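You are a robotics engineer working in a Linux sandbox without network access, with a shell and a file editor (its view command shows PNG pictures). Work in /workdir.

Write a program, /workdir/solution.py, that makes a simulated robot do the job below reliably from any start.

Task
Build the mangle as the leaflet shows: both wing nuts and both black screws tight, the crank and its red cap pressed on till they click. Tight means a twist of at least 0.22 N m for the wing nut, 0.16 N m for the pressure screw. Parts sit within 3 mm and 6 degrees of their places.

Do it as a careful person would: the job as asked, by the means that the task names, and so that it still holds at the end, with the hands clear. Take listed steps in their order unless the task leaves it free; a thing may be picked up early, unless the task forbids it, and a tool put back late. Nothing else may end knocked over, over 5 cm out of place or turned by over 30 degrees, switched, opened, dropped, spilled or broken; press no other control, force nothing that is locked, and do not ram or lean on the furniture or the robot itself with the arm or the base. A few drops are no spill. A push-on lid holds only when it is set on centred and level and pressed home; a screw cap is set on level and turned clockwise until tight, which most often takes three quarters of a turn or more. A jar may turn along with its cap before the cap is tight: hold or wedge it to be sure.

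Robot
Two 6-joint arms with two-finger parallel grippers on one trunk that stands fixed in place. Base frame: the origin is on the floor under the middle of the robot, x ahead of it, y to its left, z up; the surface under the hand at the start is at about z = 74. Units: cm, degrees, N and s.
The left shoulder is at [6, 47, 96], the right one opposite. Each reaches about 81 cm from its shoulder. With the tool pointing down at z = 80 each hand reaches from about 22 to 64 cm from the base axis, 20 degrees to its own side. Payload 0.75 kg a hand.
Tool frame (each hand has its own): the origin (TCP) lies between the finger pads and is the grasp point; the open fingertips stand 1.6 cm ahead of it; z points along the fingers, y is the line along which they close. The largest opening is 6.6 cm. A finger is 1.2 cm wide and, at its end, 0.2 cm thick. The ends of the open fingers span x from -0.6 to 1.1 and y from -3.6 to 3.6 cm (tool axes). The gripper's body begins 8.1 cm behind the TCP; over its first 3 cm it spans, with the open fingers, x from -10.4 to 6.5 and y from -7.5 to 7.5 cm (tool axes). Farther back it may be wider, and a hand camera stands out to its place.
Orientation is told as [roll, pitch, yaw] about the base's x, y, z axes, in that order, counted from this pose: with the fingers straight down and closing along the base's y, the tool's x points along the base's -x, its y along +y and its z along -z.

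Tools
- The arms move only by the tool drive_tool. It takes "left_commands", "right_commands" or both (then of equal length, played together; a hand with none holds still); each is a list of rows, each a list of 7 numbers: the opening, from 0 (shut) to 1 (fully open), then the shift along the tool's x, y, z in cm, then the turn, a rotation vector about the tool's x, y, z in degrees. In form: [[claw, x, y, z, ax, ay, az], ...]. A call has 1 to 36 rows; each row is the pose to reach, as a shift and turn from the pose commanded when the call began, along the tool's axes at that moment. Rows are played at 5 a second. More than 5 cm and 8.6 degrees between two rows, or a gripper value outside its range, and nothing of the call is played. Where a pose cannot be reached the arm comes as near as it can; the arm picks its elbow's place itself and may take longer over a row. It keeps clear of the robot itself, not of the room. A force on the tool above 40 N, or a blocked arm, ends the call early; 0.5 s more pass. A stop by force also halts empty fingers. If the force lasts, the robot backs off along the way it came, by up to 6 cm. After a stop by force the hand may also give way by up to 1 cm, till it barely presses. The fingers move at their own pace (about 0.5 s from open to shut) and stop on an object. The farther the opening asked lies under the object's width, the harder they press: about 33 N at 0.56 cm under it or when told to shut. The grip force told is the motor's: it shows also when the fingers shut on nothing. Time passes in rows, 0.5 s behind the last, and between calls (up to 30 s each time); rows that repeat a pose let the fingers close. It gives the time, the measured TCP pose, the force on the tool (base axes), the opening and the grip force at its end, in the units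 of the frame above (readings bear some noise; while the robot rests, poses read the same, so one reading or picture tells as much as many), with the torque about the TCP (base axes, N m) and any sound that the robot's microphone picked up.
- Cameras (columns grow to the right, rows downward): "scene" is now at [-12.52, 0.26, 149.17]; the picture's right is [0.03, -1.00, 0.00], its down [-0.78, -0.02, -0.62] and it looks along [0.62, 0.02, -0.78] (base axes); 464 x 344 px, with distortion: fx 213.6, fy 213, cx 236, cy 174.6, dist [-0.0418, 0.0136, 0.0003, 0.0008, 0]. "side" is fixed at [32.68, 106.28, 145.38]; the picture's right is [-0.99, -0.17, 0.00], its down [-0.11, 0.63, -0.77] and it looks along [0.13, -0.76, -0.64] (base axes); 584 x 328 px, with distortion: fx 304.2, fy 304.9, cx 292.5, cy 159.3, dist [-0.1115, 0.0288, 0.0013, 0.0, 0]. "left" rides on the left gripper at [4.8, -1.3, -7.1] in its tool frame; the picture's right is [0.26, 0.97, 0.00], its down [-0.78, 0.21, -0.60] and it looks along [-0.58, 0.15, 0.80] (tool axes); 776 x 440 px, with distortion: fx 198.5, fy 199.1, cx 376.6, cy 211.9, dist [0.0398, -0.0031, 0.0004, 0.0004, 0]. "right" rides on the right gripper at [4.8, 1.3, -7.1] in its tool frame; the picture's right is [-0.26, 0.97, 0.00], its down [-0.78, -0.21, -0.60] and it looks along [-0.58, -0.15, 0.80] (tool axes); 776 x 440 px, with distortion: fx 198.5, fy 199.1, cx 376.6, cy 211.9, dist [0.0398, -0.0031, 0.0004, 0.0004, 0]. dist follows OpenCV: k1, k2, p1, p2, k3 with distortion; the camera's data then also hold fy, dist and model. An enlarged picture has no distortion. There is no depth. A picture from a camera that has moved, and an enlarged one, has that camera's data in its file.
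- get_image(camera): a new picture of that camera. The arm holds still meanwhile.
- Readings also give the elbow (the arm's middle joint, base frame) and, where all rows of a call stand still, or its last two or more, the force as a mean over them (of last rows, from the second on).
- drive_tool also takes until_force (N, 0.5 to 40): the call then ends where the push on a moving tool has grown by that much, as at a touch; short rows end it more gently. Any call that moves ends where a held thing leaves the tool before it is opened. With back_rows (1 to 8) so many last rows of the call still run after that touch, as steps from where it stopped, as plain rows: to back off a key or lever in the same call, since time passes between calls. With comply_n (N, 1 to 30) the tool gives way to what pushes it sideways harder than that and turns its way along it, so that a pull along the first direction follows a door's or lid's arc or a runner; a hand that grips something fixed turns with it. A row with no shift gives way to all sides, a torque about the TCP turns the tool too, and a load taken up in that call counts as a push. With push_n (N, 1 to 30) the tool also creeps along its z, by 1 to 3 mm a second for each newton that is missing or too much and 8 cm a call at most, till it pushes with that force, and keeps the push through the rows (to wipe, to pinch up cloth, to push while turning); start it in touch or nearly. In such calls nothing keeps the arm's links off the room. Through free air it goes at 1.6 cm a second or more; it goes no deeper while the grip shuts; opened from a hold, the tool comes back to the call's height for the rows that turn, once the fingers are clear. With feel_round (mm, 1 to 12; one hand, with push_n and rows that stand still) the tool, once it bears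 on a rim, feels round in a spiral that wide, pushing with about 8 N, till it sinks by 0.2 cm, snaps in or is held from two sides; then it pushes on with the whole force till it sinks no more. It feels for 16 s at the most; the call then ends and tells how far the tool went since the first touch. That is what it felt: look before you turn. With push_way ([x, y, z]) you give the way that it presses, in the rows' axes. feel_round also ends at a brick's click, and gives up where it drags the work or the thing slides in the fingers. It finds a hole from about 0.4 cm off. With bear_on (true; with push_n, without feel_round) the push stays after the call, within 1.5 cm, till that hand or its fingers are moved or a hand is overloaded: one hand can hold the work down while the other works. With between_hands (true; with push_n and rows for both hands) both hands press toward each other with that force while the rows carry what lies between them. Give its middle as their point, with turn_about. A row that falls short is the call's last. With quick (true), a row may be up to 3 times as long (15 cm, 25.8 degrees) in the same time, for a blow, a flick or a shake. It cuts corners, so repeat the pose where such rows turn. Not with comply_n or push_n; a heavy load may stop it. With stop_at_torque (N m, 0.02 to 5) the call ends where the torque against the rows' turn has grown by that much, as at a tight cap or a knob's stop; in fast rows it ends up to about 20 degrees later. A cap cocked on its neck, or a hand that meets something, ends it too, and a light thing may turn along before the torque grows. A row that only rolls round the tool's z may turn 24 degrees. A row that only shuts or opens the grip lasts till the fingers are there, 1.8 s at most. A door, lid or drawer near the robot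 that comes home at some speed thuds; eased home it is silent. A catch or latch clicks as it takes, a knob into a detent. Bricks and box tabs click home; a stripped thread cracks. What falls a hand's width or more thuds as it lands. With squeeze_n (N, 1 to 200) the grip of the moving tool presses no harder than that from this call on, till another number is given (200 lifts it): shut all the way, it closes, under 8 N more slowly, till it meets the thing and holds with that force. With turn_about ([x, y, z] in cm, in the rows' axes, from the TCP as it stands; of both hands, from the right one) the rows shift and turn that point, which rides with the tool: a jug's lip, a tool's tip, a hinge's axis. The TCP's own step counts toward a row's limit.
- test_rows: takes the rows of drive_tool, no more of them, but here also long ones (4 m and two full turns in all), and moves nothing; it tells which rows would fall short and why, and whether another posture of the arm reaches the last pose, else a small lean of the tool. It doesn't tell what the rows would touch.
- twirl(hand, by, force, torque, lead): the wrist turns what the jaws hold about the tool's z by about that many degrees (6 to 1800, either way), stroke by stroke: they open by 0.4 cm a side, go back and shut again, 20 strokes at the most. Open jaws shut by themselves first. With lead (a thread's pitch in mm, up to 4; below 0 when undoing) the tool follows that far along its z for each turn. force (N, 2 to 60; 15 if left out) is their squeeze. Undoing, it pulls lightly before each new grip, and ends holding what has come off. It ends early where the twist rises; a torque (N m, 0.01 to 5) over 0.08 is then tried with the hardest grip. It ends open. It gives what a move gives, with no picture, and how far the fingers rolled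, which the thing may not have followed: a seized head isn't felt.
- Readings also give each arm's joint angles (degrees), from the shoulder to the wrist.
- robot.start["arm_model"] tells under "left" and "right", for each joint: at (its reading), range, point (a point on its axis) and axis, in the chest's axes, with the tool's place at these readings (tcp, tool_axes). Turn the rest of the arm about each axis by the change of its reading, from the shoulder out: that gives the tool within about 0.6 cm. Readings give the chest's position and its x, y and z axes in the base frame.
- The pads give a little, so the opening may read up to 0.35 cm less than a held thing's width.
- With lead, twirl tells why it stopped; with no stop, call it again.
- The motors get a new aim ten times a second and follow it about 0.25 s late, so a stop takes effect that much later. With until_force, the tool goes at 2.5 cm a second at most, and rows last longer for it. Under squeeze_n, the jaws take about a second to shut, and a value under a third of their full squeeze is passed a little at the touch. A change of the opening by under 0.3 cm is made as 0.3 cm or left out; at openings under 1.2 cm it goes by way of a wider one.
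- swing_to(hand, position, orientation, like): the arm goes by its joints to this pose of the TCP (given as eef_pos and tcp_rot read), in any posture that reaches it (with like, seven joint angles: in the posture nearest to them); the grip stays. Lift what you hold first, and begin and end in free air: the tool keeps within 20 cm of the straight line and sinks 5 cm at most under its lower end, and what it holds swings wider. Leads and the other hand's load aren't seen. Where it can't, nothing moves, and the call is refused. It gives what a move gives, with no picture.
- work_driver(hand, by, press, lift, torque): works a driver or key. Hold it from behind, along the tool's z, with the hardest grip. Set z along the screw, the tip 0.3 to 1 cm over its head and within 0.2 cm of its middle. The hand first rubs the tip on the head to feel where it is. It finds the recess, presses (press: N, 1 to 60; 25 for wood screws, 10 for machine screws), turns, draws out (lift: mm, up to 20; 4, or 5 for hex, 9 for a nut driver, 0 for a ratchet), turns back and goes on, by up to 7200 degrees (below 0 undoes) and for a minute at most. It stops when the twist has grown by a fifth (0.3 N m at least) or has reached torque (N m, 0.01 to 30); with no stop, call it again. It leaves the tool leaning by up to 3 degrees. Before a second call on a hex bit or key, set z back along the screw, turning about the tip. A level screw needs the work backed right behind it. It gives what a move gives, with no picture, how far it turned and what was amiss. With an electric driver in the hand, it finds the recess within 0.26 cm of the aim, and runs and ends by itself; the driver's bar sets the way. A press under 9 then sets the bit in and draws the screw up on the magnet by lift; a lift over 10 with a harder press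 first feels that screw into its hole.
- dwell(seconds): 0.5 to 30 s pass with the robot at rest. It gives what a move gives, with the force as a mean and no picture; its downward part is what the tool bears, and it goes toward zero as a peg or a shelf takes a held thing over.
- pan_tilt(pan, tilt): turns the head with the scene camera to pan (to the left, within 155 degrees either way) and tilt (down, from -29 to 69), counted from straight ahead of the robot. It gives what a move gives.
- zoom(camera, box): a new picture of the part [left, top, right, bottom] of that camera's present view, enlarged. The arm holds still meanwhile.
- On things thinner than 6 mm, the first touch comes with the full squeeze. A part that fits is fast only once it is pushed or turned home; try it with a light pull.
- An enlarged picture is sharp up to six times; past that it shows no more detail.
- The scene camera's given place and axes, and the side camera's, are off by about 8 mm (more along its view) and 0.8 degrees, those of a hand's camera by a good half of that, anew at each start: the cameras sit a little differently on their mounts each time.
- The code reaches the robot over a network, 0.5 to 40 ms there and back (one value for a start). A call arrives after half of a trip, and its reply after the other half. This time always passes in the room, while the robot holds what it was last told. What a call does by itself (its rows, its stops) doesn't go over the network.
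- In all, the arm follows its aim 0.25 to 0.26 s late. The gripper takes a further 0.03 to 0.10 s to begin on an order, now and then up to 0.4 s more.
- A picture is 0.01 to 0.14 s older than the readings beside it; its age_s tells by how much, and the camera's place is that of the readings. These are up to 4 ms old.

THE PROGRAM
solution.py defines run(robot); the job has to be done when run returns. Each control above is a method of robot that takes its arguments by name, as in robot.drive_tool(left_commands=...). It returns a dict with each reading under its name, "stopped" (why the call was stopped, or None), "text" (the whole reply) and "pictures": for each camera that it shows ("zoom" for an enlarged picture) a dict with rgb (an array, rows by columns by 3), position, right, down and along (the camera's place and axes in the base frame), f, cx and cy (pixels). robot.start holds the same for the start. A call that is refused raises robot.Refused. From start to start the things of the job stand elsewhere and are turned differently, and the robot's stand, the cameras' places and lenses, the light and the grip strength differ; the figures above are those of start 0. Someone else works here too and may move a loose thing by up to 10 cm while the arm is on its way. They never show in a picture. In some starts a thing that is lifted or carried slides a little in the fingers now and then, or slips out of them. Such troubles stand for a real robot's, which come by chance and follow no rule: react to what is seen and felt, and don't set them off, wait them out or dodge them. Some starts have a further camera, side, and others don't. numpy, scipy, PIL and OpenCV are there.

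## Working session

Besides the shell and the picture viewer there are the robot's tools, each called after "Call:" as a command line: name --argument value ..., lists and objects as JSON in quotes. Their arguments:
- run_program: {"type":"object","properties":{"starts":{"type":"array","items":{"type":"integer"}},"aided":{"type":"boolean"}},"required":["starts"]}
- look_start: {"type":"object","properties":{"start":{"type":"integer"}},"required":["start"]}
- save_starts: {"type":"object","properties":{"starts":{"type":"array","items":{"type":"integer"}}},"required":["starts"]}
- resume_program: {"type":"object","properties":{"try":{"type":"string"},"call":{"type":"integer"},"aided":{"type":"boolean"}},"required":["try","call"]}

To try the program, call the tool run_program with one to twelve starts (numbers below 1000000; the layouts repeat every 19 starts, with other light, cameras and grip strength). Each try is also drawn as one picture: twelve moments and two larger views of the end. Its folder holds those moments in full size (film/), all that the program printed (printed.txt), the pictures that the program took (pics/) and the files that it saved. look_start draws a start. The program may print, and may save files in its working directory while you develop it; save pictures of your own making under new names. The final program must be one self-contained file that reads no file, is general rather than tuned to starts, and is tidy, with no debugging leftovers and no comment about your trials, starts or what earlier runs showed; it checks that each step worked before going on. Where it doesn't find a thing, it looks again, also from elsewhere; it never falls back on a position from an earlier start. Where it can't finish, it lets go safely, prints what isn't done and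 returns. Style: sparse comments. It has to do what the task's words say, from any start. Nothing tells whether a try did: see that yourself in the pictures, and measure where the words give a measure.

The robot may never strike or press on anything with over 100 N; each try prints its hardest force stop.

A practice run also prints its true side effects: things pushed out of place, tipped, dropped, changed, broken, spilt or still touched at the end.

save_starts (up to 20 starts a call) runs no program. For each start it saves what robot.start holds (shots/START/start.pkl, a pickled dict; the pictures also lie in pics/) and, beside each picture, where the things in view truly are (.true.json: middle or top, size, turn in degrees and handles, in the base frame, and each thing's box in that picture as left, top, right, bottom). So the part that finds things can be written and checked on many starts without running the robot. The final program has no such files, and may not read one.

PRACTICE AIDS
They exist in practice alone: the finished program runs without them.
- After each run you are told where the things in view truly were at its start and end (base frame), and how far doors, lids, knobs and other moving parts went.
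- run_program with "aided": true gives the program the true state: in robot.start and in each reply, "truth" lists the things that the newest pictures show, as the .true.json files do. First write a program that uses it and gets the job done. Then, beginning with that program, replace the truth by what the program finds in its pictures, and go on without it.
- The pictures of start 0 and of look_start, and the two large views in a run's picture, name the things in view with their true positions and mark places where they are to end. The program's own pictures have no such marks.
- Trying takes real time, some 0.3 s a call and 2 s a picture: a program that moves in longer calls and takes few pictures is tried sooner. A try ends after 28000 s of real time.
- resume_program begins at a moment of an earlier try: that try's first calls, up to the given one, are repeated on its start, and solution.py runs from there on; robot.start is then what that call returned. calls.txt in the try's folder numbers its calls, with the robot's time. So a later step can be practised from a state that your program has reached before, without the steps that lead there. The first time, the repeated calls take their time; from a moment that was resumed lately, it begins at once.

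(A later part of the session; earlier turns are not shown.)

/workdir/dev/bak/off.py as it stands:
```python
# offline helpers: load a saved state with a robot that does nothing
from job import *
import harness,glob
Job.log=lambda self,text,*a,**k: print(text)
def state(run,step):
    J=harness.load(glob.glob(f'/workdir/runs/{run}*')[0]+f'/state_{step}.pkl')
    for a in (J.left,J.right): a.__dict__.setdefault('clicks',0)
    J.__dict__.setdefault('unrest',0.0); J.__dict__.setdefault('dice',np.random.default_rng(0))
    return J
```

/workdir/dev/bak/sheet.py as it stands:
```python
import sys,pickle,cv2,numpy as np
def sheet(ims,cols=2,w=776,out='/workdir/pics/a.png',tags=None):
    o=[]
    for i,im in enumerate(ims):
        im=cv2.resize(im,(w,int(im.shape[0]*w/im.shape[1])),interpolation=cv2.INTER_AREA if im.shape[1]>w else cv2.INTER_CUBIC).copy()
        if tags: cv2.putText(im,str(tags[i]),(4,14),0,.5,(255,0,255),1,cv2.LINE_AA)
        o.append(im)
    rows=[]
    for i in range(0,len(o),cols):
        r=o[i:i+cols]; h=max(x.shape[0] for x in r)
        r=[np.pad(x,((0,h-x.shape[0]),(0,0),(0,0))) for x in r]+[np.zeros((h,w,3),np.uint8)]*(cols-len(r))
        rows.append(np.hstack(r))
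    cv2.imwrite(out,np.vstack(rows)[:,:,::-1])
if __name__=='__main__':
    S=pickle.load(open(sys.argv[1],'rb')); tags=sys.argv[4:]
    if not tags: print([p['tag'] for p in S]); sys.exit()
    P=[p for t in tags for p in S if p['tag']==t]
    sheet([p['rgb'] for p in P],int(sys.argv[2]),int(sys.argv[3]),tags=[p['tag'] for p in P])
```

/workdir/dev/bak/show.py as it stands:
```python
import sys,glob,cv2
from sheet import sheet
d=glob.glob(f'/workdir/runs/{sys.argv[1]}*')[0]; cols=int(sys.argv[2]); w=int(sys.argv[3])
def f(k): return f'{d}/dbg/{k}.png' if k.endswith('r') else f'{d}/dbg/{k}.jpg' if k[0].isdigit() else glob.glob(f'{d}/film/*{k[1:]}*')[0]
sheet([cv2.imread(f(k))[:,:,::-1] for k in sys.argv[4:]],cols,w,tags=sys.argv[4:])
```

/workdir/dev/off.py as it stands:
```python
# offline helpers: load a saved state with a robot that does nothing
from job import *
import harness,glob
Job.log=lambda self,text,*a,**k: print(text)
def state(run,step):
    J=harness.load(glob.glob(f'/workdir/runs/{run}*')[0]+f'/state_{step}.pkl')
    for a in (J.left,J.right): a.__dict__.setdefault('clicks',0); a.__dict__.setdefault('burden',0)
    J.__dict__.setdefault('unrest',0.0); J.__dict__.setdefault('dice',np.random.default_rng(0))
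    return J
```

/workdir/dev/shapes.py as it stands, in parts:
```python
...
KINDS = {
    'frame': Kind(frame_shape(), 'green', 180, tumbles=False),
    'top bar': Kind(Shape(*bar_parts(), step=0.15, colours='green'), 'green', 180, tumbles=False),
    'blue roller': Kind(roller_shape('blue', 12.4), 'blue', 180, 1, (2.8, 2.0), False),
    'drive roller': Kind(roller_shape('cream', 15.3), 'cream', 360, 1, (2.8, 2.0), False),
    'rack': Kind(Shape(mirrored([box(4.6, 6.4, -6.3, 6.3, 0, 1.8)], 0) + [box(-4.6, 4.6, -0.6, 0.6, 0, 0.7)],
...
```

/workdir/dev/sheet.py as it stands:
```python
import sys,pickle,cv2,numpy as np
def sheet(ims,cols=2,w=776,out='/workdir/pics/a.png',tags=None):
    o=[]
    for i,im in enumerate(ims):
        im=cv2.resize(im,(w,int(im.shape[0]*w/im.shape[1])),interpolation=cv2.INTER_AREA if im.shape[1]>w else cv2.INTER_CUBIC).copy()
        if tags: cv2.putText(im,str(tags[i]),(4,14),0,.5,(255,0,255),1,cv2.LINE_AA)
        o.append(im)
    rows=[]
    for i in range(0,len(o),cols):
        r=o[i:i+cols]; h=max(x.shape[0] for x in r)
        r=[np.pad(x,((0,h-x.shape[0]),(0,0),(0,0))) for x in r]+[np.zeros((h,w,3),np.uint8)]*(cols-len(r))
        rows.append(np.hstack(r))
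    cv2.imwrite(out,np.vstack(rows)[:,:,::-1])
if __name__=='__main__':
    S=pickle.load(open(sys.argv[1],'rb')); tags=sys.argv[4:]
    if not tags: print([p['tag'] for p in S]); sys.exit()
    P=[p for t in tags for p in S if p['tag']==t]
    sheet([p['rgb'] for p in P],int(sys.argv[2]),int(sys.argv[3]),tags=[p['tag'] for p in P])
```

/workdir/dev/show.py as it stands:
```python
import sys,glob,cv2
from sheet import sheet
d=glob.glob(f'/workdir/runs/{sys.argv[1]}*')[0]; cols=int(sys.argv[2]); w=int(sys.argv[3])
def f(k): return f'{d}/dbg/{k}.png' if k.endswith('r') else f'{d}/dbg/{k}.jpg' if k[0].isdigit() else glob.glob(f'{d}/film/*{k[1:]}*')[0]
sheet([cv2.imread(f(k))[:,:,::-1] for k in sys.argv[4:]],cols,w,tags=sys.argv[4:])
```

```bash
cd /workdir/dev; python an.py 069_start16 | tail -22 | cut -c1-420; grep -n "button" ../runs/069_start16/log.txt | grep -v stack | cut -c1-200 | head -30; python show.py 069_start16 4 400 131r 132r 132 134r 134 137r 137 154r
```

```text
442 red 24 h0.4 S0.58/0.39 =put_red@471
471 shift spring by right 24 holds0.52[-0.06 -0.22 2.42]<111>
485 spring rub-0.74 S0.62/0.10
512 shift spring by right {SLIP} |recover spring near [41.27 -13.2 74. ] |search spring 0.53 [41.49 -11.8 74.97] [-1. -0. -0.] |search spring 0.44 [41.5 -11.76 74.97] [-1. 0. -0.] <120>
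526 shift spring by right 45
539 spring
550 spring S0.60/0.15
576 button 24 {INJ} |recover button near [47.36 17.9 74. ] |search button 0.00 [47.36 17.9 74. ] [0. 0. 1.] |search button 0.00 [47.36 17.9 74. ] [0. 0. 1.] |search button 0.78 [71.11 14.68 74. ] [-0. 0. 1.] |search button 0.73 [71.1 14.69 74. ] [-0. 0. 1.] <132>
611 shift button by left 45 holds0.4[0.03 0.43 -3.57]<134>
625 button holds0.77[-0.07 0.36 -1.76]<137> S0.65/0.11
648 shift button by right holds0.67[-0.04 -0.22 2.43]<143>
665 button S0.61/0.09 =put_buttons@689
689 top bar {INJ} |recover top bar near [46.11 42.69 74. ] |search top bar 0.60 [56.75 44.79 74. ] [0. 0. 1.] |search top bar 0.56 [56.73 44.79 74. ] [0. 0. 1.] <153> |search perch [55.89 44.21 75.57] [0.12 -0.01 0.99] <154>
707 top bar S0.63/0.12 =put_bar@738
738 shift wing nut by right 24 spot[0.39, 0.46]<162>
755 wing nut {INJ} |recover wing nut near [33.3 -3.62 74. ] |search wing nut 0.55 [32.06 -5.4 74. ] [0. -0. 1.] |search wing nut 0.51 [32.09 -5.41 74. ] [0. 0. 1.] <165>
769 wing nut miss[-0.45 -0.33 -0.71] turns 6.12 
851 shift wing nut by right 12 {INJ} |recover wing nut near [37.83 -1.96 74. ] |search wing nut 0.61 [36.13 -1.95 74. ] [0. 0. 1.] |search wing nut 0.59 [36.12 -1.93 74. ] [0. 0. 1.] <172>
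866 shift wing nut by right
882 wing nut turns 6.12 =put_nuts@966
966 carry by left 54 spot[0.43, 0.40]<180> rub-0.76 S0.62/0.26 turns 6.65 locate 0.39 n 841[0.2 -0.13 0.01]<188> turns 6.65 locate 0.38 n 896[0.18 -0.12 0.02]<189> turns 6.65 locate 0.38 n 926[0.16 -0.09 0.01]<190> turns 6.64 locate 0.38 n 918[0.17 -0.1 0.01]<191> turns 6.65 locate 0.38 n 894[0.17 -0.11 0.01]<192> turns 6.64 locate 0.38 n 925[0.18 -0.08 0.01]<193> turns 6.64 locate 0.38 n 922[0.16 -0.08 0.01]<194> tu
world.Trouble: could not tighten the screw
369:[576 741s] fetch button lean 24 height 0.0
370:[578 745s] spot button 0.76 edges 0.67 <131>
371:[586 752s] take button left miss [-0.16  0.03 -0.03 -0.07 -0.28 -0.32] opening 2.06 settle [0.26, 0.14, 0.14, 0.12]
373:[588 757s] recover button near [47.36 17.9  74.  ]
374:[592 760s] search button 0.00 [47.36 17.9  74.  ] [0. 0. 1.]
375:[594 764s] search button 0.00 [47.36 17.9  74.  ] [0. 0. 1.]
376:[610 785s] search button 0.78 [71.11 14.68 74.  ] [-0.  0.  1.]
377:[611 785s] search button 0.73 [71.1  14.69 74.  ] [-0.  0.  1.] <132>
378:[611 785s] shift button by left to [61. 40.] 30 lean 45
379:[613 789s] spot button 0.59 edges 0.45 <133>
380:[618 794s] take button left miss [-0.17  0.1  -0.05  0.03  0.22  0.11] opening 2.06 settle [0.3, 0.05]
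381:[621 799s] holds button 0.12 [-0.01 -0.01 -0.    0.02 -0.12 -0.01] 0.40 [ 0.03 -0.02  0.43  0.18 -3.57 -0.05] <134>
382:[625 804s] fetch button lean 0 height 0.0
383:[627 808s] spot button 0.64 edges 0.53 <135>
384:[632 813s] take button left miss [-0.04 -0.05  0.13  0.27  0.22 -0.09] opening 2.06 settle [0.23, 0.15, 0.07]
386:[636 817s] holds button 0.51 [ 0.09 -0.04  0.08  0.13  0.41 -0.05] 0.77 [-0.07 -0.02  0.36 -0.04 -1.76 -0.02] <137>
388:[639 819s] holds button 0.76 [-0.   -0.    0.   -0.03 -0.07 -0.  ] 0.77 [ 0.   -0.    0.01 -0.15 -0.34 -0.03] <139>
390:[640 820s]      truth spring button off [-0.01  0.07  0.51] yaw -114.0 tilt 178
393:[642 822s]      truth spring button off [-0.   -0.    0.45] yaw -114.0 tilt 179
396:[648 825s] inspect button 0.65 n 202 off [-0.02  0.11  0.07] [ 0.02  0.36 -0.02] of [0.65] <141>
397:[648 825s]      truth spring button off [-0.06  0.04  0.4 ] yaw -114.0 tilt 178
399:[648 825s] seated button 0.65 off 0.11
400:[648 825s] shift button by right to [31. -3.] 30 lean 0
401:[651 834s] spot button 0.74 edges 0.65 <142>
402:[657 840s] take button right miss [-0.06 -0.06  0.06  0.06 -0.13  0.18] opening 2.06 settle [0.19, 0.05]
403:[660 842s] holds button 0.56 [-0.08 -0.01 -0.08  0.06 -0.39 -0.02] 0.67 [-0.04  0.01 -0.22  0.11  2.43  0.04] <143>
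404:[665 848s] fetch button lean 0 height 0.0
405:[668 856s] spot button 0.72 edges 0.64 <144>
406:[672 860s] take button left miss [-0.01  0.07  0.13 -0.08  0.06 -0.12] opening 2.09 settle [0.28, 0.05]
408:[676 864s] holds button 0.61 [ 0.01  0.   -0.03 -0.04 -0.15  0.  ] 0.65 [ 0.   -0.01 -0.09  0.07  1.97  0.  ] <146>
```

View /workdir/pics/a.png

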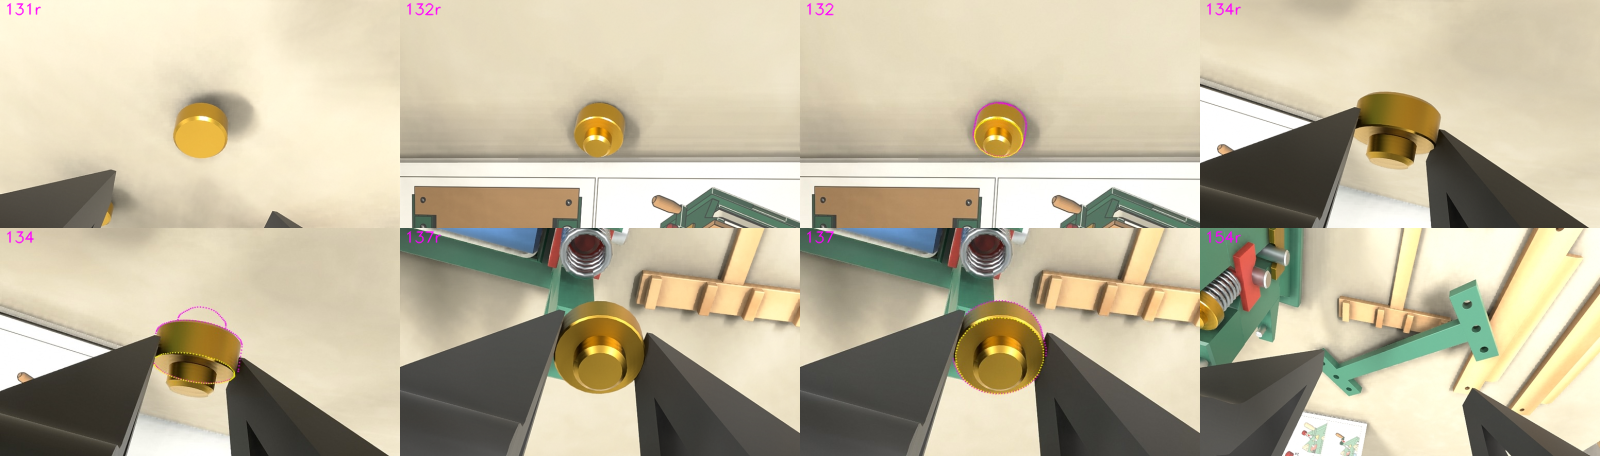

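```bash
cd /workdir/dev; grep -n "^def \|^class \|    def " vis.py; sed -n '/^class Shape/,/^def refine/p' vis.py
```

```text
6:def box(x0, x1, y0, y1, z0, z1):
10:def slab(x0, x1, outline):
15:def lathe(profile, x=0.0, y=0.0, n=18):
22:def ring(x, y, z, r, n=18):
26:def mirrored(solids, axis):
32:class Shape:
35:    def __init__(self, solids, rims=(), step=0.2, plain=(), only=None, colours=None, creases=True):
65:    def _sample(self, edges, step, only):
87:    def distance(self, points):
92:    def contains(self, points):
95:    def hides(self, points, eye, margin=0.03):
115:class View:
118:    def __init__(self, picture, tint=None):
133:    def balance(self, tint):
141:    def like(self, colour):
174:    def project(self, p):
185:    def rays(self, uv):
190:    def inside(self, uv, border=3):
193:    def outline(self, shape, T, others=(), limit=900):
217:    def profiles(self, uv, normal, reach):
230:    def suits(self, uv, normal, offset, colour, rim, apart=0.6):
242:    def bearings(self, stride):
261:def ramp(x, low, high):
265:def tinted_norm(d):
270:def peaks(strength, count=4):
280:def twist(x):
284:def untwist(T):
288:def pixel_rates(view, T, points, normal):
296:def pull(offset, weight, now, sigma):
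303:def spread(*sigmas):
308:def carry(T):
317:class Fit:
318:    def __init__(self, T, score=0.0, count=0, info=None):
323:def refine(view, shape, T, prior, others=(), reaches=(10, 4), anchor=None):
349:def slide(view, shape, T, radius, others=(), keep=1):
370:def paint(mask, pixels):
375:def covered(view, others):
386:class Plan:
389:    def __init__(self, view, camera, middle, half, height, scale, others=()):
400:    def warp(self, image):
403:    def pixels(self, p):
407:    def match(self, shape, T, reach):
426:    def like(self, colour):
431:    def window(self, colour, low, size):
class Shape:
    """A union of convex solids, with points along its edges and along the rims of its holes."""

    def __init__(self, solids, rims=(), step=0.2, plain=(), only=None, colours=None, creases=True):
        self.solids = list(solids) + list(plain)
        self.colours = colours if isinstance(colours, list) else [colours] * len(self.solids)
        self.vertices = np.vstack(list(solids) + list(rims) + list(plain))
        planes, edges, first = [], [], 0
        for k, v in enumerate(self.solids):
            hull = ConvexHull(v)
            eq = hull.equations
            planes.append(eq[np.unique(np.round(eq, 3) + 0.0, axis=0, return_index=True)[1]])
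            if k >= len(solids):
                continue
            for f, others in enumerate(hull.neighbors):
                for j, g in enumerate(others):
                    if g > f and eq[f, :3] @ eq[g, :3] < 0.9999:
                        a, b = np.delete(hull.simplices[f], j) + first
                        sharp = creases and eq[f, :3] @ eq[g, :3] < 0.82
                        edges.append((a, b, eq[f, :3], eq[g, :3], sharp, False, self.colours[k] or ''))
            first += len(v)
        for v in rims:
            up = unit(np.cross(v[1] - v[0], v[2] - v[1]))
            edges += [(first + i, first + (i + 1) % len(v), up, up, True, True, '') for i in range(len(v))]
            first += len(v)
        self.planes = np.vstack(planes).astype(np.float32)
        self.starts = np.cumsum([0] + [len(p) for p in planes[:-1]])
        self.middles = np.array([(v.min(0) + v.max(0)) / 2 for v in self.solids])
        self.radii = np.array([np.linalg.norm(v - m, axis=1).max() for v, m in zip(self.solids, self.middles)])
        self.middle = (self.vertices.min(0) + self.vertices.max(0)) / 2
        if edges:
            self._sample(edges, step, only)

    def _sample(self, edges, step, only):
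        a, b, n1, n2, sharp, rim, colour = (np.array(c) for c in zip(*edges))
        length = np.linalg.norm(self.vertices[b] - self.vertices[a], axis=1)
        count = np.maximum(1, np.round(length / step)).astype(int)
        e = np.repeat(np.arange(len(a)), count)
        t = np.concatenate([(np.arange(c) + 0.5) / c for c in count])[:, None]
        points = (1 - t) * self.vertices[a[e]] + t * self.vertices[b[e]]
        along = ((self.vertices[b] - self.vertices[a]) / length[:, None])[e]
        across = np.cross(along, n1[e])
        angles = (np.arange(12) + 0.37) * np.pi / 6
        filled = sum(self.contains(points + 0.02 * (math.cos(w) * n1[e] + math.sin(w) * across)).astype(int)
                     for w in angles)
        real = rim[e] | (filled < 6) | ~sharp[e] & (filled < 7) | sharp[e] & (filled > 7) & (filled < 11)
        keep = real & (rim[e] | (length[e] > 0.25 * step) | (np.arange(len(e)) % 2 == 0))
        if only is not None:
            keep &= only(points)
        e = e[keep]
        self.links = (a[e], b[e], t[keep])
        self.points, self.along = points[keep], along[keep]
        self.n1, self.n2, self.sharp, self.colour = n1[e], n2[e], sharp[e], colour[e]
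        self.inner = filled[keep] > 7

    def distance(self, points):
        """A lower bound on each point's distance from the shape; below zero inside it."""
        d = self.planes[:, :3] @ points.T.astype(np.float32) + self.planes[:, 3:]
        return np.min([part.max(0) for part in np.split(d, self.starts[1:])], axis=0)

    def contains(self, points):
        return self.distance(points) < 0

    def hides(self, points, eye, margin=0.03):
        """Which of the points this shape hides from the eye (all in its own frame)."""
        hidden = np.zeros(len(points), bool)
        rays = points - eye
        length = np.linalg.norm(rays, axis=1)
        to_middle = self.middles - eye
        reach = (rays / length[:, None]) @ to_middle.T
        near = ((to_middle ** 2).sum(1) - reach ** 2 < self.radii ** 2) & (reach - self.radii < length[:, None])
        for k in np.flatnonzero(near.any(0)):
            i = np.flatnonzero(near[:, k] & ~hidden)
            planes = self.planes[self.starts[k]:self.starts[k + 1] if k + 1 < len(self.starts) else None]
            a = points[i] @ planes[:, :3].T + planes[:, 3] + margin
            b = planes[:, :3] @ eye + planes[:, 3] + margin
            t = a / (a - b + 1e-12)
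            enter = np.where(a > 0, np.where(b > 0, 2.0, t), 0.0).max(1)
            leave = np.where((a <= 0) & (b > 0), t, 1.0).min(1)
            hidden[i] = enter < leave
        return hidden


class View:
    """One picture with its lens. Poses of things are given in the camera's frame."""

    def __init__(self, picture, tint=None):
        self.rgb = np.ascontiguousarray(picture['rgb'])
        self.h, self.w = self.rgb.shape[:2]
        self.f = np.array([picture['f'], picture.get('fy', picture['f'])])
        self.c = np.array([picture['cx'], picture['cy']]) - 0.5
        self.dist = np.array(picture.get('dist', [0] * 5), float)
        u, _, vt = np.linalg.svd(np.c_[picture['right'], picture['down'], picture['along']])
        self.told = pose(picture['position'], u @ vt)
        self.smooth = cv2.GaussianBlur(self.rgb.astype(np.float32), (0, 0), 0.7)
        self._bearings, self._likes = {}, {}
        logs = np.log(self.smooth + 8)
        self.chroma, self.light = logs[..., ::2] - logs[..., 1:2], logs.mean(2)
        if tint is not None:
            self.balance(tint)

    def balance(self, tint):
        """Takes the table's colour and brightness in this picture as the measure for all others."""
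        chroma, light = self.chroma[::4, ::4], self.light[::4, ::4]
        table = (np.abs(chroma - tint).max(2) < 0.05) & (light > 4.5)
        enough = table.mean() > 0.04
        self.tint = np.median(chroma[table], axis=0) if enough else np.asarray(tint, np.float32)
        self.level = float(np.percentile(light[table], 60)) if enough else 5.3

    def like(self, colour):
        """For each pixel, from 0 to 1, how well it suits a colour."""
        if colour not in self._likes:
            r, b = np.moveaxis(self.chroma - self.tint, 2, 0)
            light = self.light - self.level
            if colour == 'green':
                m = ramp(-r, 0.14, 0.3) * ramp(-r - 2 * b, -0.05, 0.1)
            elif colour == 'red':
                m = ramp(r + np.minimum(b, 0), 0.2, 0.4)
            elif colour == 'brass':
                m = ramp(-b - 1.2 * r, 0.18, 0.35) * ramp(r, -0.25, -0.15) * ramp(-b, 0.25, 0.4)
            elif colour == 'blue':
                m = ramp(b - r, 0.3, 0.5) * ramp(b, 0.1, 0.2)
            elif colour == 'wood':
                r = r + 0.1 * ramp(self.smooth[..., 0], 225, 250)
                m = ramp(r - b, 0.11, 0.22) * ramp(r - 0.2 * b, 0.04, 0.09) * ramp(-b, 0.01, 0.06)
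                m *= (1 - self.like('brass')) * (1 - self.like('red'))
            elif colour == 'plain':
                m = 1 - np.max([self.like(c) for c in ('green', 'red', 'brass', 'blue', 'wood')], axis=0)
            elif colour == 'white':
                m = ramp(b - r, 0.05, 0.11) * ramp(light, -0.25, -0.05) * self.like('plain')
            elif colour == 'cream':
                m = ramp(light, 0.04, 0.12) * self.like('plain')
            elif colour == 'black':
                m = ramp(-light, 0.45, 0.75) * ramp(b - r, 0.0, 0.08) * self.like('plain')
            elif colour == 'steel':
                m = np.maximum(ramp(b - r, 0.06, 0.13), ramp(-light, 0.8, 1.2))
                m = m * cv2.erode(self.like('plain'), np.ones((3, 3)))
            else:
                m = ramp(-np.hypot(r, b), -0.11, -0.07) * ramp(-np.abs(light + 0.15), -0.5, -0.35)
            self._likes[colour] = m.astype(np.float32)
        return self._likes[colour]

    def project(self, p):
        p = np.atleast_2d(p)
        x = p[:, :2] / np.maximum(p[:, 2:], 0.3)
        if self.dist.any():
            k1, k2, p1, p2 = self.dist[:4]
            r = np.minimum((x ** 2).sum(1), 6.0)
            xy = 2 * x[:, 0] * x[:, 1]
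            x = x * (1 + k1 * r + k2 * r * r)[:, None] + np.c_[p1 * xy + p2 * (r + 2 * x[:, 0] ** 2),
                                                               p2 * xy + p1 * (r + 2 * x[:, 1] ** 2)]
        return x * self.f + self.c

    def rays(self, uv):
        K = np.array([[self.f[0], 0, self.c[0]], [0, self.f[1], self.c[1]], [0, 0, 1]])
        x = cv2.undistortPoints(np.array(uv, float).reshape(-1, 1, 2), K, self.dist)[:, 0]
        return np.c_[x, np.ones(len(x))]

    def inside(self, uv, border=3):
        return (uv >= border).all(-1) & (uv[..., 0] < self.w - border) & (uv[..., 1] < self.h - border)

    def outline(self, shape, T, others=(), limit=900):
        """The edge points of a shape that can be seen: indices, pixels and normals in the picture."""
        eye = inv(T)[:3, 3]
        to_eye = eye - shape.points
        f1, f2 = (to_eye * shape.n1).sum(1) > 0, (to_eye * shape.n2).sum(1) > 0
        i = np.flatnonzero((f1 != f2) | shape.sharp & f1)
        p = apply(T, shape.points[i])
        i = i[self.inside(self.project(p)) & (p[:, 2] > 1)]
        if len(i) > 2 * limit:
            i = i[np.linspace(0, len(i) - 1, 2 * limit).astype(int)]
        i = i[~shape.hides(shape.points[i], eye)]
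        for other, P in others:
            back = inv(P)
            i = i[~other.hides(apply(back @ T, shape.points[i]), back[:3, 3], -0.03)]
        p = apply(T, shape.points[i])
        uv = self.project(p)
        d = self.project(p + 0.01 * shape.along[i] @ T[:3, :3].T) - uv
        size = np.linalg.norm(d, axis=1)
        normal = np.c_[-d[:, 1], d[:, 0]] / np.maximum(size, 1e-9)[:, None]
        out = self.project(p + 0.01 * (shape.n1[i] + shape.n2[i]) @ T[:3, :3].T) - uv
        normal *= np.where((out * normal).sum(1) < 0, -1, 1)[:, None]
        ok = size > 0.0025 * self.f[0] / p[:, 2]
        return i[ok], uv[ok], normal[ok], (f1 != f2)[i[ok]] & ~shape.inner[i[ok]]

    def profiles(self, uv, normal, reach):
        """How much like an edge the picture is at each step along each normal."""
        s = np.arange(-reach - 1, reach + 2, dtype=np.float32)
        line = (uv[:, None] + s[None, :, None] * normal[:, None]).astype(np.float32)
        side = (np.c_[normal[:, 1], -normal[:, 0]][:, None] * 1.2).astype(np.float32)
        a, b, c = (cv2.remap(self.smooth, line + k * side, None, cv2.INTER_LINEAR, borderMode=cv2.BORDER_REPLICATE)
                   for k in (-1, 0, 1))
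        mean = (a + b + c) / 3
        level = ndimage.uniform_filter1d(mean.mean(2), 9, axis=1, mode='nearest')[:, 1:-1] + 40
        across = tinted_norm(mean[:, 2:] - mean[:, :-2]) / 2
        lengthwise = tinted_norm(c - a)[:, 1:-1] / 2.4
        return np.maximum(across - 0.8 * lengthwise, 0) / level

    def suits(self, uv, normal, offset, colour, rim, apart=0.6):
        """How well the colours on the two sides of each edge agree with the shape."""
        factor = np.ones(offset.shape)
        for name in set(colour) - {'', 'cream'}:
            i = np.flatnonzero(colour == name)
            inner, outer = (cv2.remap(self.like(name), (uv[i, None] + (offset[i] + s)[..., None] * normal[i, None])
                                      .astype(np.float32), None, cv2.INTER_LINEAR) for s in (-2.2, 2.2))
            agree = np.where(rim[i, None], inner * (1 - apart * outer), np.minimum(inner, outer))
            floor = {'steel': 0.6, 'white': 0.5, 'black': 0.5, 'brass': 0.35}.get(name, 0.15)
            factor[i] = floor + (1 - floor) * agree
        return factor

    def bearings(self, stride):
        """Edge strength for each of twelve directions, at a stride, with an empty border."""
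        if stride not in self._bearings:
            image = self.smooth[:self.h // stride * stride, :self.w // stride * stride]
            image = cv2.resize(image, (self.w // stride, self.h // stride), interpolation=cv2.INTER_AREA)
            grey = image.mean(2, keepdims=True)
            level = cv2.blur(grey, (7, 7)) + 40
            image = np.dstack([grey, 1.22 * (image - grey)])
            gx, gy = (cv2.Sobel(image, cv2.CV_32F, a, 1 - a, scale=0.125) for a in (1, 0))
            xx, xy, yy = (gx * gx).sum(2), (gx * gy).sum(2), (gy * gy).sum(2)
            size = np.sqrt(np.hypot(xx - yy, 2 * xy)) / level
            size = size ** 2 / (size ** 2 + 0.03 ** 2)
            direction = np.arctan2(2 * xy, xx - yy)
            maps = [size * np.maximum(np.cos(direction - k * np.pi / 6), 0) ** 3 for k in range(12)]
            maps = np.array([cv2.GaussianBlur(m.astype(np.float32), (0, 0), 1.0) for m in maps])
            self._bearings[stride] = np.pad(maps, ((0, 0), (1, 1), (1, 1)))
        return self._bearings[stride]


def ramp(x, low, high):
    return np.clip((x - low) / (high - low), 0, 1)


def tinted_norm(d):
    grey = d.mean(-1)
    return np.sqrt(grey ** 2 + 1.5 * ((d - grey[..., None]) ** 2).sum(-1))


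def peaks(strength, count=4):
    """Offsets and weights of the strongest maxima in each profile."""
    left, mid, right = strength[:, :-2], strength[:, 1:-1], strength[:, 2:]
    height = np.where((mid > left) & (mid >= right), mid, 0)
    j = np.argsort(-height, axis=1)[:, :count]
    left, mid, right, height = (np.take_along_axis(a, j, 1) for a in (left, mid, right, height))
    offset = j + 1 - strength.shape[1] // 2 + np.clip(0.5 * (left - right) / (left - 2 * mid + right - 1e-9), -0.5, 0.5)
    return offset, height ** 2 / (height ** 2 + 0.025 ** 2) * (0.5 + 0.5 * height / (height.max(1, keepdims=True) + 1e-6))


def twist(x):
    return pose(x[:3], rot(x[3:]))


def untwist(T):
    return np.r_[T[:3, 3], rotvec(T)]


def pixel_rates(view, T, points, normal):
    """Pixels along each normal for each cm and degree of a step of the body in its own frame."""
    p = apply(T, points)
    uv = view.project(p)
    g = np.stack([((view.project(p + 0.001 * T[:3, k]) - uv) * normal).sum(1) for k in range(3)], 1) / 0.001
    return np.c_[g, np.radians(np.cross(points, g))]


def pull(offset, weight, now, sigma):
    """Where each edge point is drawn to, and how firmly."""
    w = weight * np.exp(-0.5 * ((offset - now[:, None]) / sigma) ** 2)
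    total = w.sum(1)
    return (w * offset).sum(1) / (total + 1e-9), total / (total + 0.25)


def spread(*sigmas):
    """The information matrix of independent errors."""
    return np.diag(1.0 / np.array(sigmas, float) ** 2)


def carry(T):
    """Maps a step in the frame T to the same step in T's parent frame."""
    R, (x, y, z) = T[:3, :3], T[:3, 3]
    A = np.zeros((6, 6))
    A[:3, :3] = A[3:, 3:] = R
    A[:3, 3:] = np.radians(np.array([[0, -z, y], [z, 0, -x], [-y, x, 0]]) @ R)
    return A


class Fit:
    def __init__(self, T, score=0.0, count=0, info=None):
        self.T, self.score, self.count = T, score, count
        self.info = np.zeros((6, 6)) if info is None else info


def refine(view, shape, T, prior, others=(), reaches=(10, 4), anchor=None):
```

```bash
cd /workdir/dev; sed -n '/^def refine/,$p' vis.py; cat t46.py t47.py
```

```text
def refine(view, shape, T, prior, others=(), reaches=(10, 4), anchor=None):
    """Fits a shape's pose to the edges in a picture; prior is the information on steps away from anchor."""
    anchor = T if anchor is None else anchor
    fit = Fit(T)
    for reach in reaches:
        i, uv, normal, rim = view.outline(shape, T, others)
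        if len(i) < 12:
            return Fit(T)
        offset, weight = peaks(view.profiles(uv, normal, reach + 2))
        weight = weight * view.suits(uv, normal, offset, shape.colour[i], rim)
        trust = np.where(rim, 1.0, 0.6) * min(1.0, 60 / len(i))
        points = shape.points[i]
        rough = 0.025 * view.f[0] / apply(T, points)[:, 2]
        for sigma in np.geomspace(reach / 2, max(0.8, reach / 7), 7):
            now = ((view.project(apply(T, points)) - uv) * normal).sum(1)
            target, firm = pull(offset, weight, now, sigma)
            J = pixel_rates(view, T, points, normal)
            w = firm * trust / (max(0.5, 0.5 * sigma) ** 2 + rough ** 2)
            H = J.T @ (J * w[:, None])
            T = T @ twist(np.linalg.solve(H + prior, J.T @ (w * (target - now)) - prior @ untwist(inv(anchor) @ T)))
        now = ((view.project(apply(T, points)) - uv) * normal).sum(1)
        close = (weight * np.exp(-0.5 * ((offset - now[:, None]) / np.hypot(1.3, 0.8 * rough)[:, None]) ** 2)).max(1)
        fit = Fit(T, float(close @ trust / trust.sum()), len(i), H)
    return fit


def slide(view, shape, T, radius, others=(), keep=1):
    """Tries a shape at every shift in the picture up to radius (pixels); gives the best poses with their scores."""
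    i, uv, normal, rim = view.outline(shape, T, others, 250)
    if len(i) < 12:
        return [(0.0, T)]
    stride = max(1, int(radius / 14))
    maps = view.bearings(stride)
    k = np.round(np.arctan2(normal[:, 1], normal[:, 0]) / np.pi * len(maps)).astype(int) % len(maps)
    steps = np.arange(-(int(radius) // stride), int(radius) // stride + 1)
    u = np.clip(np.round((uv[:, 0, None] + 0.5) / stride - 0.5).astype(int) + steps + 1, 0, maps.shape[2] - 1)
    v = np.clip(np.round((uv[:, 1, None] + 0.5) / stride - 0.5).astype(int) + steps + 1, 0, maps.shape[1] - 1)
    trust = np.where(rim, 1.0, 0.5)
    score = np.tensordot(trust, maps[k[:, None, None], v[:, :, None], u[:, None, :]], 1) / trust.sum()
    score *= 1 - 0.15 * (steps[:, None] ** 2 + steps ** 2) / steps[-1] ** 2
    tops = np.argwhere(score == ndimage.maximum_filter(score, 5))
    tops = tops[np.argsort(-score[tuple(tops.T)])[:keep]]
    middle = np.median(uv, axis=0)
    here = view.rays(middle)[0]
    return [(float(score[a, b]), pose(R=swivel(here, view.rays(middle + stride * steps[[b, a]])[0])) @ T) for a, b in tops]


def paint(mask, pixels):
    hull = cv2.convexHull(np.clip(pixels * 8, -1e6, 1e6).astype(np.int32))
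    cv2.fillConvexPoly(mask, hull, 1.0, cv2.LINE_8, 3)


def covered(view, others):
    """The pixels that other shapes take up."""
    mask = np.zeros((view.h, view.w), np.float32)
    for shape, T in others:
        for solid in shape.solids:
            p = apply(T, solid)
            if (p[:, 2] > 0.3).any():
                paint(mask, view.project(p))
    return mask


class Plan:
    """A picture as seen straight down from the camera's place, to scale at one height."""

    def __init__(self, view, camera, middle, half, height, scale, others=()):
        self.view, self.eye, self.height, self.scale = view, camera[:3, 3], height, scale
        self.corner = np.asarray(middle[:2], float) - half
        self.size = np.maximum(np.round(2 * np.broadcast_to(half, 2) * scale).astype(int), 2)
        grid = np.mgrid[:self.size[1], :self.size[0]][::-1].reshape(2, -1).T / scale + self.corner
        p = apply(inv(camera), np.c_[grid, np.full(len(grid), height)])
        uv = view.project(p)
        uv[(p[:, 2] < 1) | (np.linalg.norm(p[:, :2], axis=1) > 2.4 * p[:, 2])] = -10
        self.uv = uv.reshape(self.size[1], self.size[0], 2).astype(np.float32)
        self.known = self.warp(1 - cv2.dilate(covered(view, others), np.ones((5, 5))))

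    def warp(self, image):
        return cv2.remap(image, self.uv, None, cv2.INTER_LINEAR)

    def pixels(self, p):
        drop = (self.eye[2] - self.height) / np.maximum(self.eye[2] - p[:, 2:], 0.5)
        return (self.eye[:2] + (p[:, :2] - self.eye[:2]) * drop - self.corner) * self.scale

    def match(self, shape, T, reach):
        """The best shift of a shape up to reach (cm), by how its colours fill its silhouette."""
        hulls = [self.pixels(apply(T, s)) for s in shape.solids]
        band, reach = max(2, round(0.5 * self.scale)), max(1, round(reach * self.scale))
        low = np.floor(np.vstack(hulls).min(0)).astype(int) - band
        size = np.ceil(np.vstack(hulls).max(0)).astype(int) + band + 1 - low
        masks = {c: np.zeros(size[::-1], np.float32) for c in shape.colours if c}
        for hull, colour in zip(hulls, shape.colours):
            if colour:
                paint(masks[colour], hull - low)
        whole = np.max(list(masks.values()), axis=0)
        score = 0
        for colour, mask in masks.items():
            edge = cv2.dilate(mask, np.ones((2 * band + 1,) * 2)) * (1 - whole)
            kernel = (mask - 0.7 * edge * mask.sum() / max(edge.sum(), 1)) / sum(m.sum() for m in masks.values())
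            score = score + cv2.matchTemplate(self.window(colour, low - reach, size + 2 * reach), kernel, cv2.TM_CCORR)
        _, best, _, at = cv2.minMaxLoc(score)
        return best, shift(*(np.array(at) - reach) / self.scale, 0) @ T

    def like(self, colour):
        if not hasattr(self, colour):
            setattr(self, colour, self.warp(self.view.like(colour)) * self.known + 0.3 * (1 - self.known))
        return getattr(self, colour)

    def window(self, colour, low, size):
        move = np.array([[1, 0, -low[0]], [0, 1, -low[1]]], np.float32)
        return cv2.warpAffine(self.like(colour), move, tuple(map(int, size)), flags=cv2.INTER_NEAREST, borderValue=0.3)
from off import *
J=state('054_start5','put_pan'); a=J.left; f=J.world.frame
q=a.solve(f.T@upright(-10.5,-7,6.4,90,45)); m0=a.band(q)[0]; a.burden=13; m1=a.band(q)[0]
print(q,m1-m0,(a.chain.forward(q-m1)-a.chain.forward(q-m0))[:3,3])
from off import *
import sys
for run in sys.argv[1:]:
    J=state(run,'put_pan'); f=J.world.frame; arm=J.left
    goal,h=J.choose_stand(); print(run,state_of(f.T),goal)
    for n,(horn,path) in zip(range(8),J.plan_tows(goal,1.2)):
        print('LR'[int(horn[0]>0)],state_of(path[-1]),J.horn_grasp(horn,path) is not None, round(float(J.elbow_room()(state_of(path[-1]))),1))
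    cloud=J.world.cloud(J.world.parts_of(f)); own=apply(f.T,f.kind.cloud)
    for horn in HORNS:
      for yaw, lean in [(90, lean) for lean in (25, 35, 45, 55, 65)] + [(-90, -lean) for lean in (35, 45, 55, 65)]:
        G = upright(*horn, 6.4, yaw, lean) @ shift(-PAD_X, 0, -0.4); T=f.T@G
        print(horn,yaw,lean,arm.solve(T,slack=1),arm.room(T,cloud,3.6),arm.room(T,own,3.6),J.rate(arm,T,np.vstack([cloud,own]),3.6))
```

```bash
cd /workdir/dev; cp *.py bak/ 2>/dev/null; sed -n 1,31p vis.py; cat > t49.py <<'E'
from off import *
np.set_printoptions(precision=2,suppress=True,linewidth=200)
for n,k in KINDS.items():
    if len(k.rests)>1: print(n,[(list(np.round(T[2,:3],2)+0.0),round(T[2,3]-74,2)) for T in k.rests].__repr__().replace('np.float64',''),k.on_table)
E
python t49.py; cat exp.py drive.py pfit.py | head -130
```

```text
from geo import *

# ---------------------------------------------------------------- shapes and model fitting


def box(x0, x1, y0, y1, z0, z1):
    return np.array([(x, y, z) for x in (x0, x1) for y in (y0, y1) for z in (z0, z1)], float)


def slab(x0, x1, outline):
    """A convex (y, z) outline drawn out along x."""
    return np.array([(x, y, z) for x in (x0, x1) for y, z in outline], float)


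def lathe(profile, x=0.0, y=0.0, n=18):
    """A convex (z, radius) profile turned about an upright axis."""
    a = np.arange(n) * 2 * np.pi / n
    grow = 2 / (1 + math.cos(np.pi / n))
    return np.vstack([np.c_[x + grow * r * np.cos(a), y + grow * r * np.sin(a), np.full(n, z)] for z, r in profile])


def ring(x, y, z, r, n=18):
    return lathe([(z, r)], x, y, n)


def mirrored(solids, axis):
    flip = np.ones(3)
    flip[axis] = -1
    return list(solids) + [s * flip for s in solids]


blue roller [([(0.0), (0.0), (1.0)], (2.8)), ([(0.0), (0.0), (1.0)], (2.0))] [1]
drive roller [([(0.0), (0.0), (1.0)], (2.8)), ([(0.0), (0.0), (1.0)], (2.0))] [1]
screw [([(0.0), (0.0), (1.0)], (0.6)), ([(0.0), (0.0), (-1.0)], (6.02)), ([(-0.85), (-0.49), (0.21)], (0.35)), ([(-0.97), (0.0), (0.24)], (0.35))] [1, 2, 3]
crank [([(0.0), (0.0), (1.0)], (0.0)), ([(-0.04), (-1.0), (0.0)], (1.2)), ([(-0.04), (1.0), (0.0)], (1.2))] [0, 1, 2]
red bearing [([(0.0), (0.0), (1.0)], (0.0)), ([(-1.0), (0.0), (0.0)], (1.18)), ([(0.0), (-0.62), (-0.78)], (2.9)), ([(0.0), (-1.0), (0.0)], (1.9)), ([(0.0), (0.0), (-1.0)], (3.4))] [0, 1, 2, 3, 4]
cap [([(0.0), (0.0), (1.0)], (0.0)), ([(0.0), (0.0), (-1.0)], (1.45)), ([(-1.0), (0.0), (0.0)], (1.07))] [0, 1, 2]
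brass bearing [([(0.0), (0.0), (1.0)], (0.0)), ([(-1.0), (0.0), (0.0)], (1.18)), ([(0.0), (0.0), (-1.0)], (2.2)), ([(0.0), (-1.0), (0.0)], (1.9))] [0, 1, 2, 3]
button [([(0.0), (0.0), (1.0)], (0.0)), ([(0.0), (0.0), (-1.0)], (1.5)), ([(-0.73), (0.0), (0.68)], (0.31)), ([(-1.0), (0.0), (0.0)], (1.1))] [0, 1, 2, 3]
spring [([(0.0), (0.0), (1.0)], (0.0)), ([(-1.0), (0.0), (0.0)], (0.97))] [0, 1]
wing nut [([(0.0), (0.0), (1.0)], (0.0)), ([(-0.34), (-0.94), (0.0)], (0.8)), ([(0.0), (-1.0), (0.0)], (0.8)), ([(-0.34), (0.94), (0.0)], (0.8)), ([(0.0), (-0.78), (-0.63)], (1.36)), ([(-0.66), (0.38), (0.65)], (0.61)), ([(-0.66), (-0.38), (0.65)], (0.61)), ([(0.0), (0.0), (-1.0)], (1.95))] [0, 1, 2, 3, 4, 5, 6, 7]
# exp.py RUN STATE 'python lines using J' -> development solution.py
import sys,glob,re
d=glob.glob(f'/workdir/runs/{sys.argv[1]}*')[0]
print(d.split('/')[-1],re.search(f'saved {sys.argv[2]} at call (\\d+)',open(d+'/log.txt').read())[1])
body=''.join('    '+l+'\n' for l in sys.argv[3].split('\n'))
open('/workdir/solution.py','w').write(f'''import sys; sys.path.insert(0,'/workdir/dev')
from job import *
import harness
@harness.guard
def run(robot):
    J=harness.begin(robot,Job,'{d}/state_{sys.argv[2]}.pkl')
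{body}''')
# usage: drive.py [RUN STATE] -> writes a development solution.py; prints the call to resume at
import sys,re,glob
STEPS='survey prepare put_pan walk_frame put_brass put_rollers put_red put_springs put_buttons put_bar put_nuts put_screws put_boards put_crank put_cap right_springs'.split()
state=None; steps=STEPS
a=sys.argv[1:]
P=([float(x[1:]) for x in a if x[0]=='%']+[0])[0]; a=[x for x in a if x[0]!='%']
until=[x[1:] for x in a if x[0]==':']; a=[x for x in a if x[0]!=':']
if a:
    d=glob.glob(f'/workdir/runs/{a[0]}*')[0]; state=f'{d}/state_{a[1]}.pkl'; steps=STEPS[STEPS.index(a[1])+1:]
    print(d.split('/')[-1],re.search(f'saved {a[1]} at call (\\d+)',open(d+'/log.txt').read())[1])
if until: steps=steps[:steps.index(until[0])+1]
open('/workdir/solution.py','w').write(f'''import sys; sys.path.insert(0,'/workdir/dev')
from job import *
import harness
@harness.guard
def run(robot):
    J=harness.begin(robot,Job,{state!r})
    harness.drops(robot,{P})
    try:
        for step in {steps!r}:
            getattr(J,step)(); J.save(step)
    except Exception:
        harness.failed(); J.withdraw()
    else:
        if step=='right_springs': J.withdraw()
''')
# multi-view fitting of model dimensions (development only)
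import pickle,sys; sys.path.insert(0,'/workdir/dev')
from shapes import *
from sheet import sheet
np.set_printoptions(precision=2,suppress=True,linewidth=200)
def load(f): return {p['tag']:p for p in pickle.load(open(f,'rb'))}
def draw(view,items,crop=True,scale=1.0,pad=20):
    im=cv2.resize(view.rgb,None,fx=scale,fy=scale,interpolation=cv2.INTER_CUBIC); allp=[]
    for k,(shape,T,others) in enumerate(items):
        i,uv,n,rim=view.outline(shape,T,others); allp.append(uv)
        for p,r in zip((uv+.5)*scale-.5,rim): cv2.circle(im,(int(p[0]*16),int(p[1]*16)),12,(255,0,255) if r else (255,255,0),-1,cv2.LINE_AA,4)
    if crop and len(allp[0]):
        a=allp[0]*scale; c=(a.min(0)+a.max(0))/2; h=(a.max(0)-a.min(0))/2+pad
        if crop=='sq': h[:]=h.max()
        im=im[max(0,int(c[1]-h[1])):int(c[1]+h[1]),max(0,int(c[0]-h[0])):int(c[0]+h[0])]
    return im
def verts(b):
    return np.vstack(list(b[0])+list(b[1]))
def pfit(build,P,views,Ts,others=None,step=.2,fixed=(),reaches=(8,5,3,3),prior=(3,3,3,8,8,8),psig=.5):
    P=dict(P); keys=[k for k in P if k not in fixed]; Ts=[T.copy() for T in Ts]; A=[T.copy() for T in Ts]; K=len(keys); P0=dict(P)
    others=others or [()]*len(views)
    for reach in reaches:
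        b=build(**P); sh=mk(b,step); V0=verts(b)
        dV=np.array([(verts(build(**{**P,k:P[k]+.01}))-V0)/.01 for k in keys])
        a,bb,t=sh.links; dP=(1-t)*dV[:,a]+t*dV[:,bb]
        data=[]
        for v,T,o in zip(views,Ts,others):
            i,uv,n,rim=v.outline(sh,T,o,3000); off,wt=peaks(v.profiles(uv,n,reach+2)); data.append((i,uv,n,off,wt*v.suits(uv,n,off,sh.colour[i],rim)))
        x=np.zeros(K)
        for sigma in np.geomspace(reach/2,max(.8,reach/5),6):
            N=K+6*len(views); H=np.zeros((N,N)); g=np.zeros(N); sc=[]
            H[:K,:K]+=np.eye(K)/psig**2; g[:K]-=np.array([P[k]-P0[k] for k in keys]+x)/psig**2
            for m,(v,(i,uv,n,off,wt)) in enumerate(zip(views,data)):
                pts=sh.points[i]+np.tensordot(x,dP[:,i],1)
                now=((v.project(apply(Ts[m],pts))-uv)*n).sum(1); tg,firm=pull(off,wt,now,sigma)
                Jp=pixel_rates(v,Ts[m],pts,n); J=np.c_[(dP[:,i]*Jp[None,:,:3]).sum(2).T,Jp]
                idx=np.r_[np.arange(K),K+6*m+np.arange(6)]
                H[np.ix_(idx,idx)]+=J.T@(J*firm[:,None]); g[idx]+=J.T@(firm*(tg-now))
                pr=spread(*prior); H[np.ix_(idx[K:],idx[K:])]+=pr; g[idx[K:]]-=pr@untwist(inv(A[m])@Ts[m]); sc.append(firm.mean())
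            d=np.linalg.solve(H,g); x+=d[:K]
            for m in range(len(views)): Ts[m]=Ts[m]@twist(d[K+6*m:][:6])
        for k,dx in zip(keys,x): P[k]+=dx
    sd=np.sqrt(np.diag(np.linalg.inv(H))[:K])
    print(', '.join(f'{k}={P[k]:.2f}'+('?' if s>.03 else '') for k,s in zip(keys,sd)),' firm',np.array(sc))
    b=build(**P)
    return P,Ts,mk(b,step)
def frame_b(bx=12.2,by=7,bz=1.2,xo=11.1,xi=9.9,py=4.6,su=1.5,sl=.8,zt=16.5,zc1=12.7,zc0=12,zs=4.5,zb=7,zb2=6.3,yb=8.6,rx=9,ry=5.5,rz=1.8,rt=.3,ys=3.1,zp=17.5,yp=6.8,zq=8.6,yf=6.5,rs=.38,rp=.36,rq=.3,zz=19.6,ch=.2,cp=.15,cq=.15,ct=.15,cb=.15):
    wx=(xo+xi)/2
    half=[slab(xi,xo,[(sl,zs),(py,zs),(py,zc1),(su,zc1),(sl,zc0)]),np.vstack([box(xi,xo,su,py,zc1,zt-ct),box(xi+ct,xo-ct,su+ct,py-ct,zt-ct,zt)[1::2]]),slab(xi,xo,[(py,zs),(yb,zb2),(yb,zb),(py,zb)]),
          lathe([(zb,rq),(zq-cq,rq),(zq,rq-.14)],wx,yp,12)]
    wall=mirrored(half,1)+[slab(xi,xo,[(-yf,bz),(yf,bz),(py,zs),(-py,zs)]),box(rx-rt,rx,-ry+rt,ry-rt,bz,rz)]
    s=mirrored(wall,0)+mirrored([box(-rx,rx,ry-rt,ry,bz,rz)],1)+[np.vstack([box(-bx,bx,-by,by,cb,bz-cb),box(cb-bx,bx-cb,cb-by,by-cb,0,bz)])]
    for k in (1,-1): s+=[lathe([(zt,rs),(zz-ch,rs),(zz,rs-.16)],k*wx,k*ys,12),lathe([(zt,rp),(zp-cp,rp),(zp,rp-.14)],k*wx,-k*ys,12)]
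    return s,[]
def defaults(f):
    import inspect
    return {k:float(v.default) for k,v in inspect.signature(f).parameters.items()}
def mounts(S):
    out={}
    for side in ('left','right'):
        p=[p for p in S.values() if p['cam']==side and 'dist' in p and p['open']>6][0]; v=View(p)
        out[side]=find_mount(v,inv(v.told)@p['T'],p['open']).T
    return out
def occl(p,M): return fingers(M[p['cam']],p['open']) if p['cam'] in M else []
def locate(v,sh,T0,o=(),rad=.12,sig=(2,2,2,4,4,4),reaches=(24,12,6)):
    return max([refine(v,sh,T,spread(*sig),o,reaches=reaches) for sc,T in slide(v,sh,T0,v.f[0]*rad,o,keep=4)],key=lambda f:f.score)

def mk(b,step): return Shape(b[0],b[1],step,**(b[2] if len(b)>2 else {}))
def table_tint(v,cam=None):
    cam=v.told if cam is None else cam
    uv=np.mgrid[0:v.w:4,0:v.h:4].reshape(2,-1).T; d=v.rays(uv)@cam[:3,:3].T; P=cam[:3,3]+d*((74-cam[2,3])/d[:,2:])
    ok=(d[:,2]<0)&(P[:,0]>27)&(P[:,0]<62)&(P[:,1]>-30)&(P[:,1]<70); c=v.chroma[uv[ok,1],uv[ok,0]]; l=v.light[uv[ok,1],uv[ok,0]]
    return np.median(c[l>np.median(l)],0)
```

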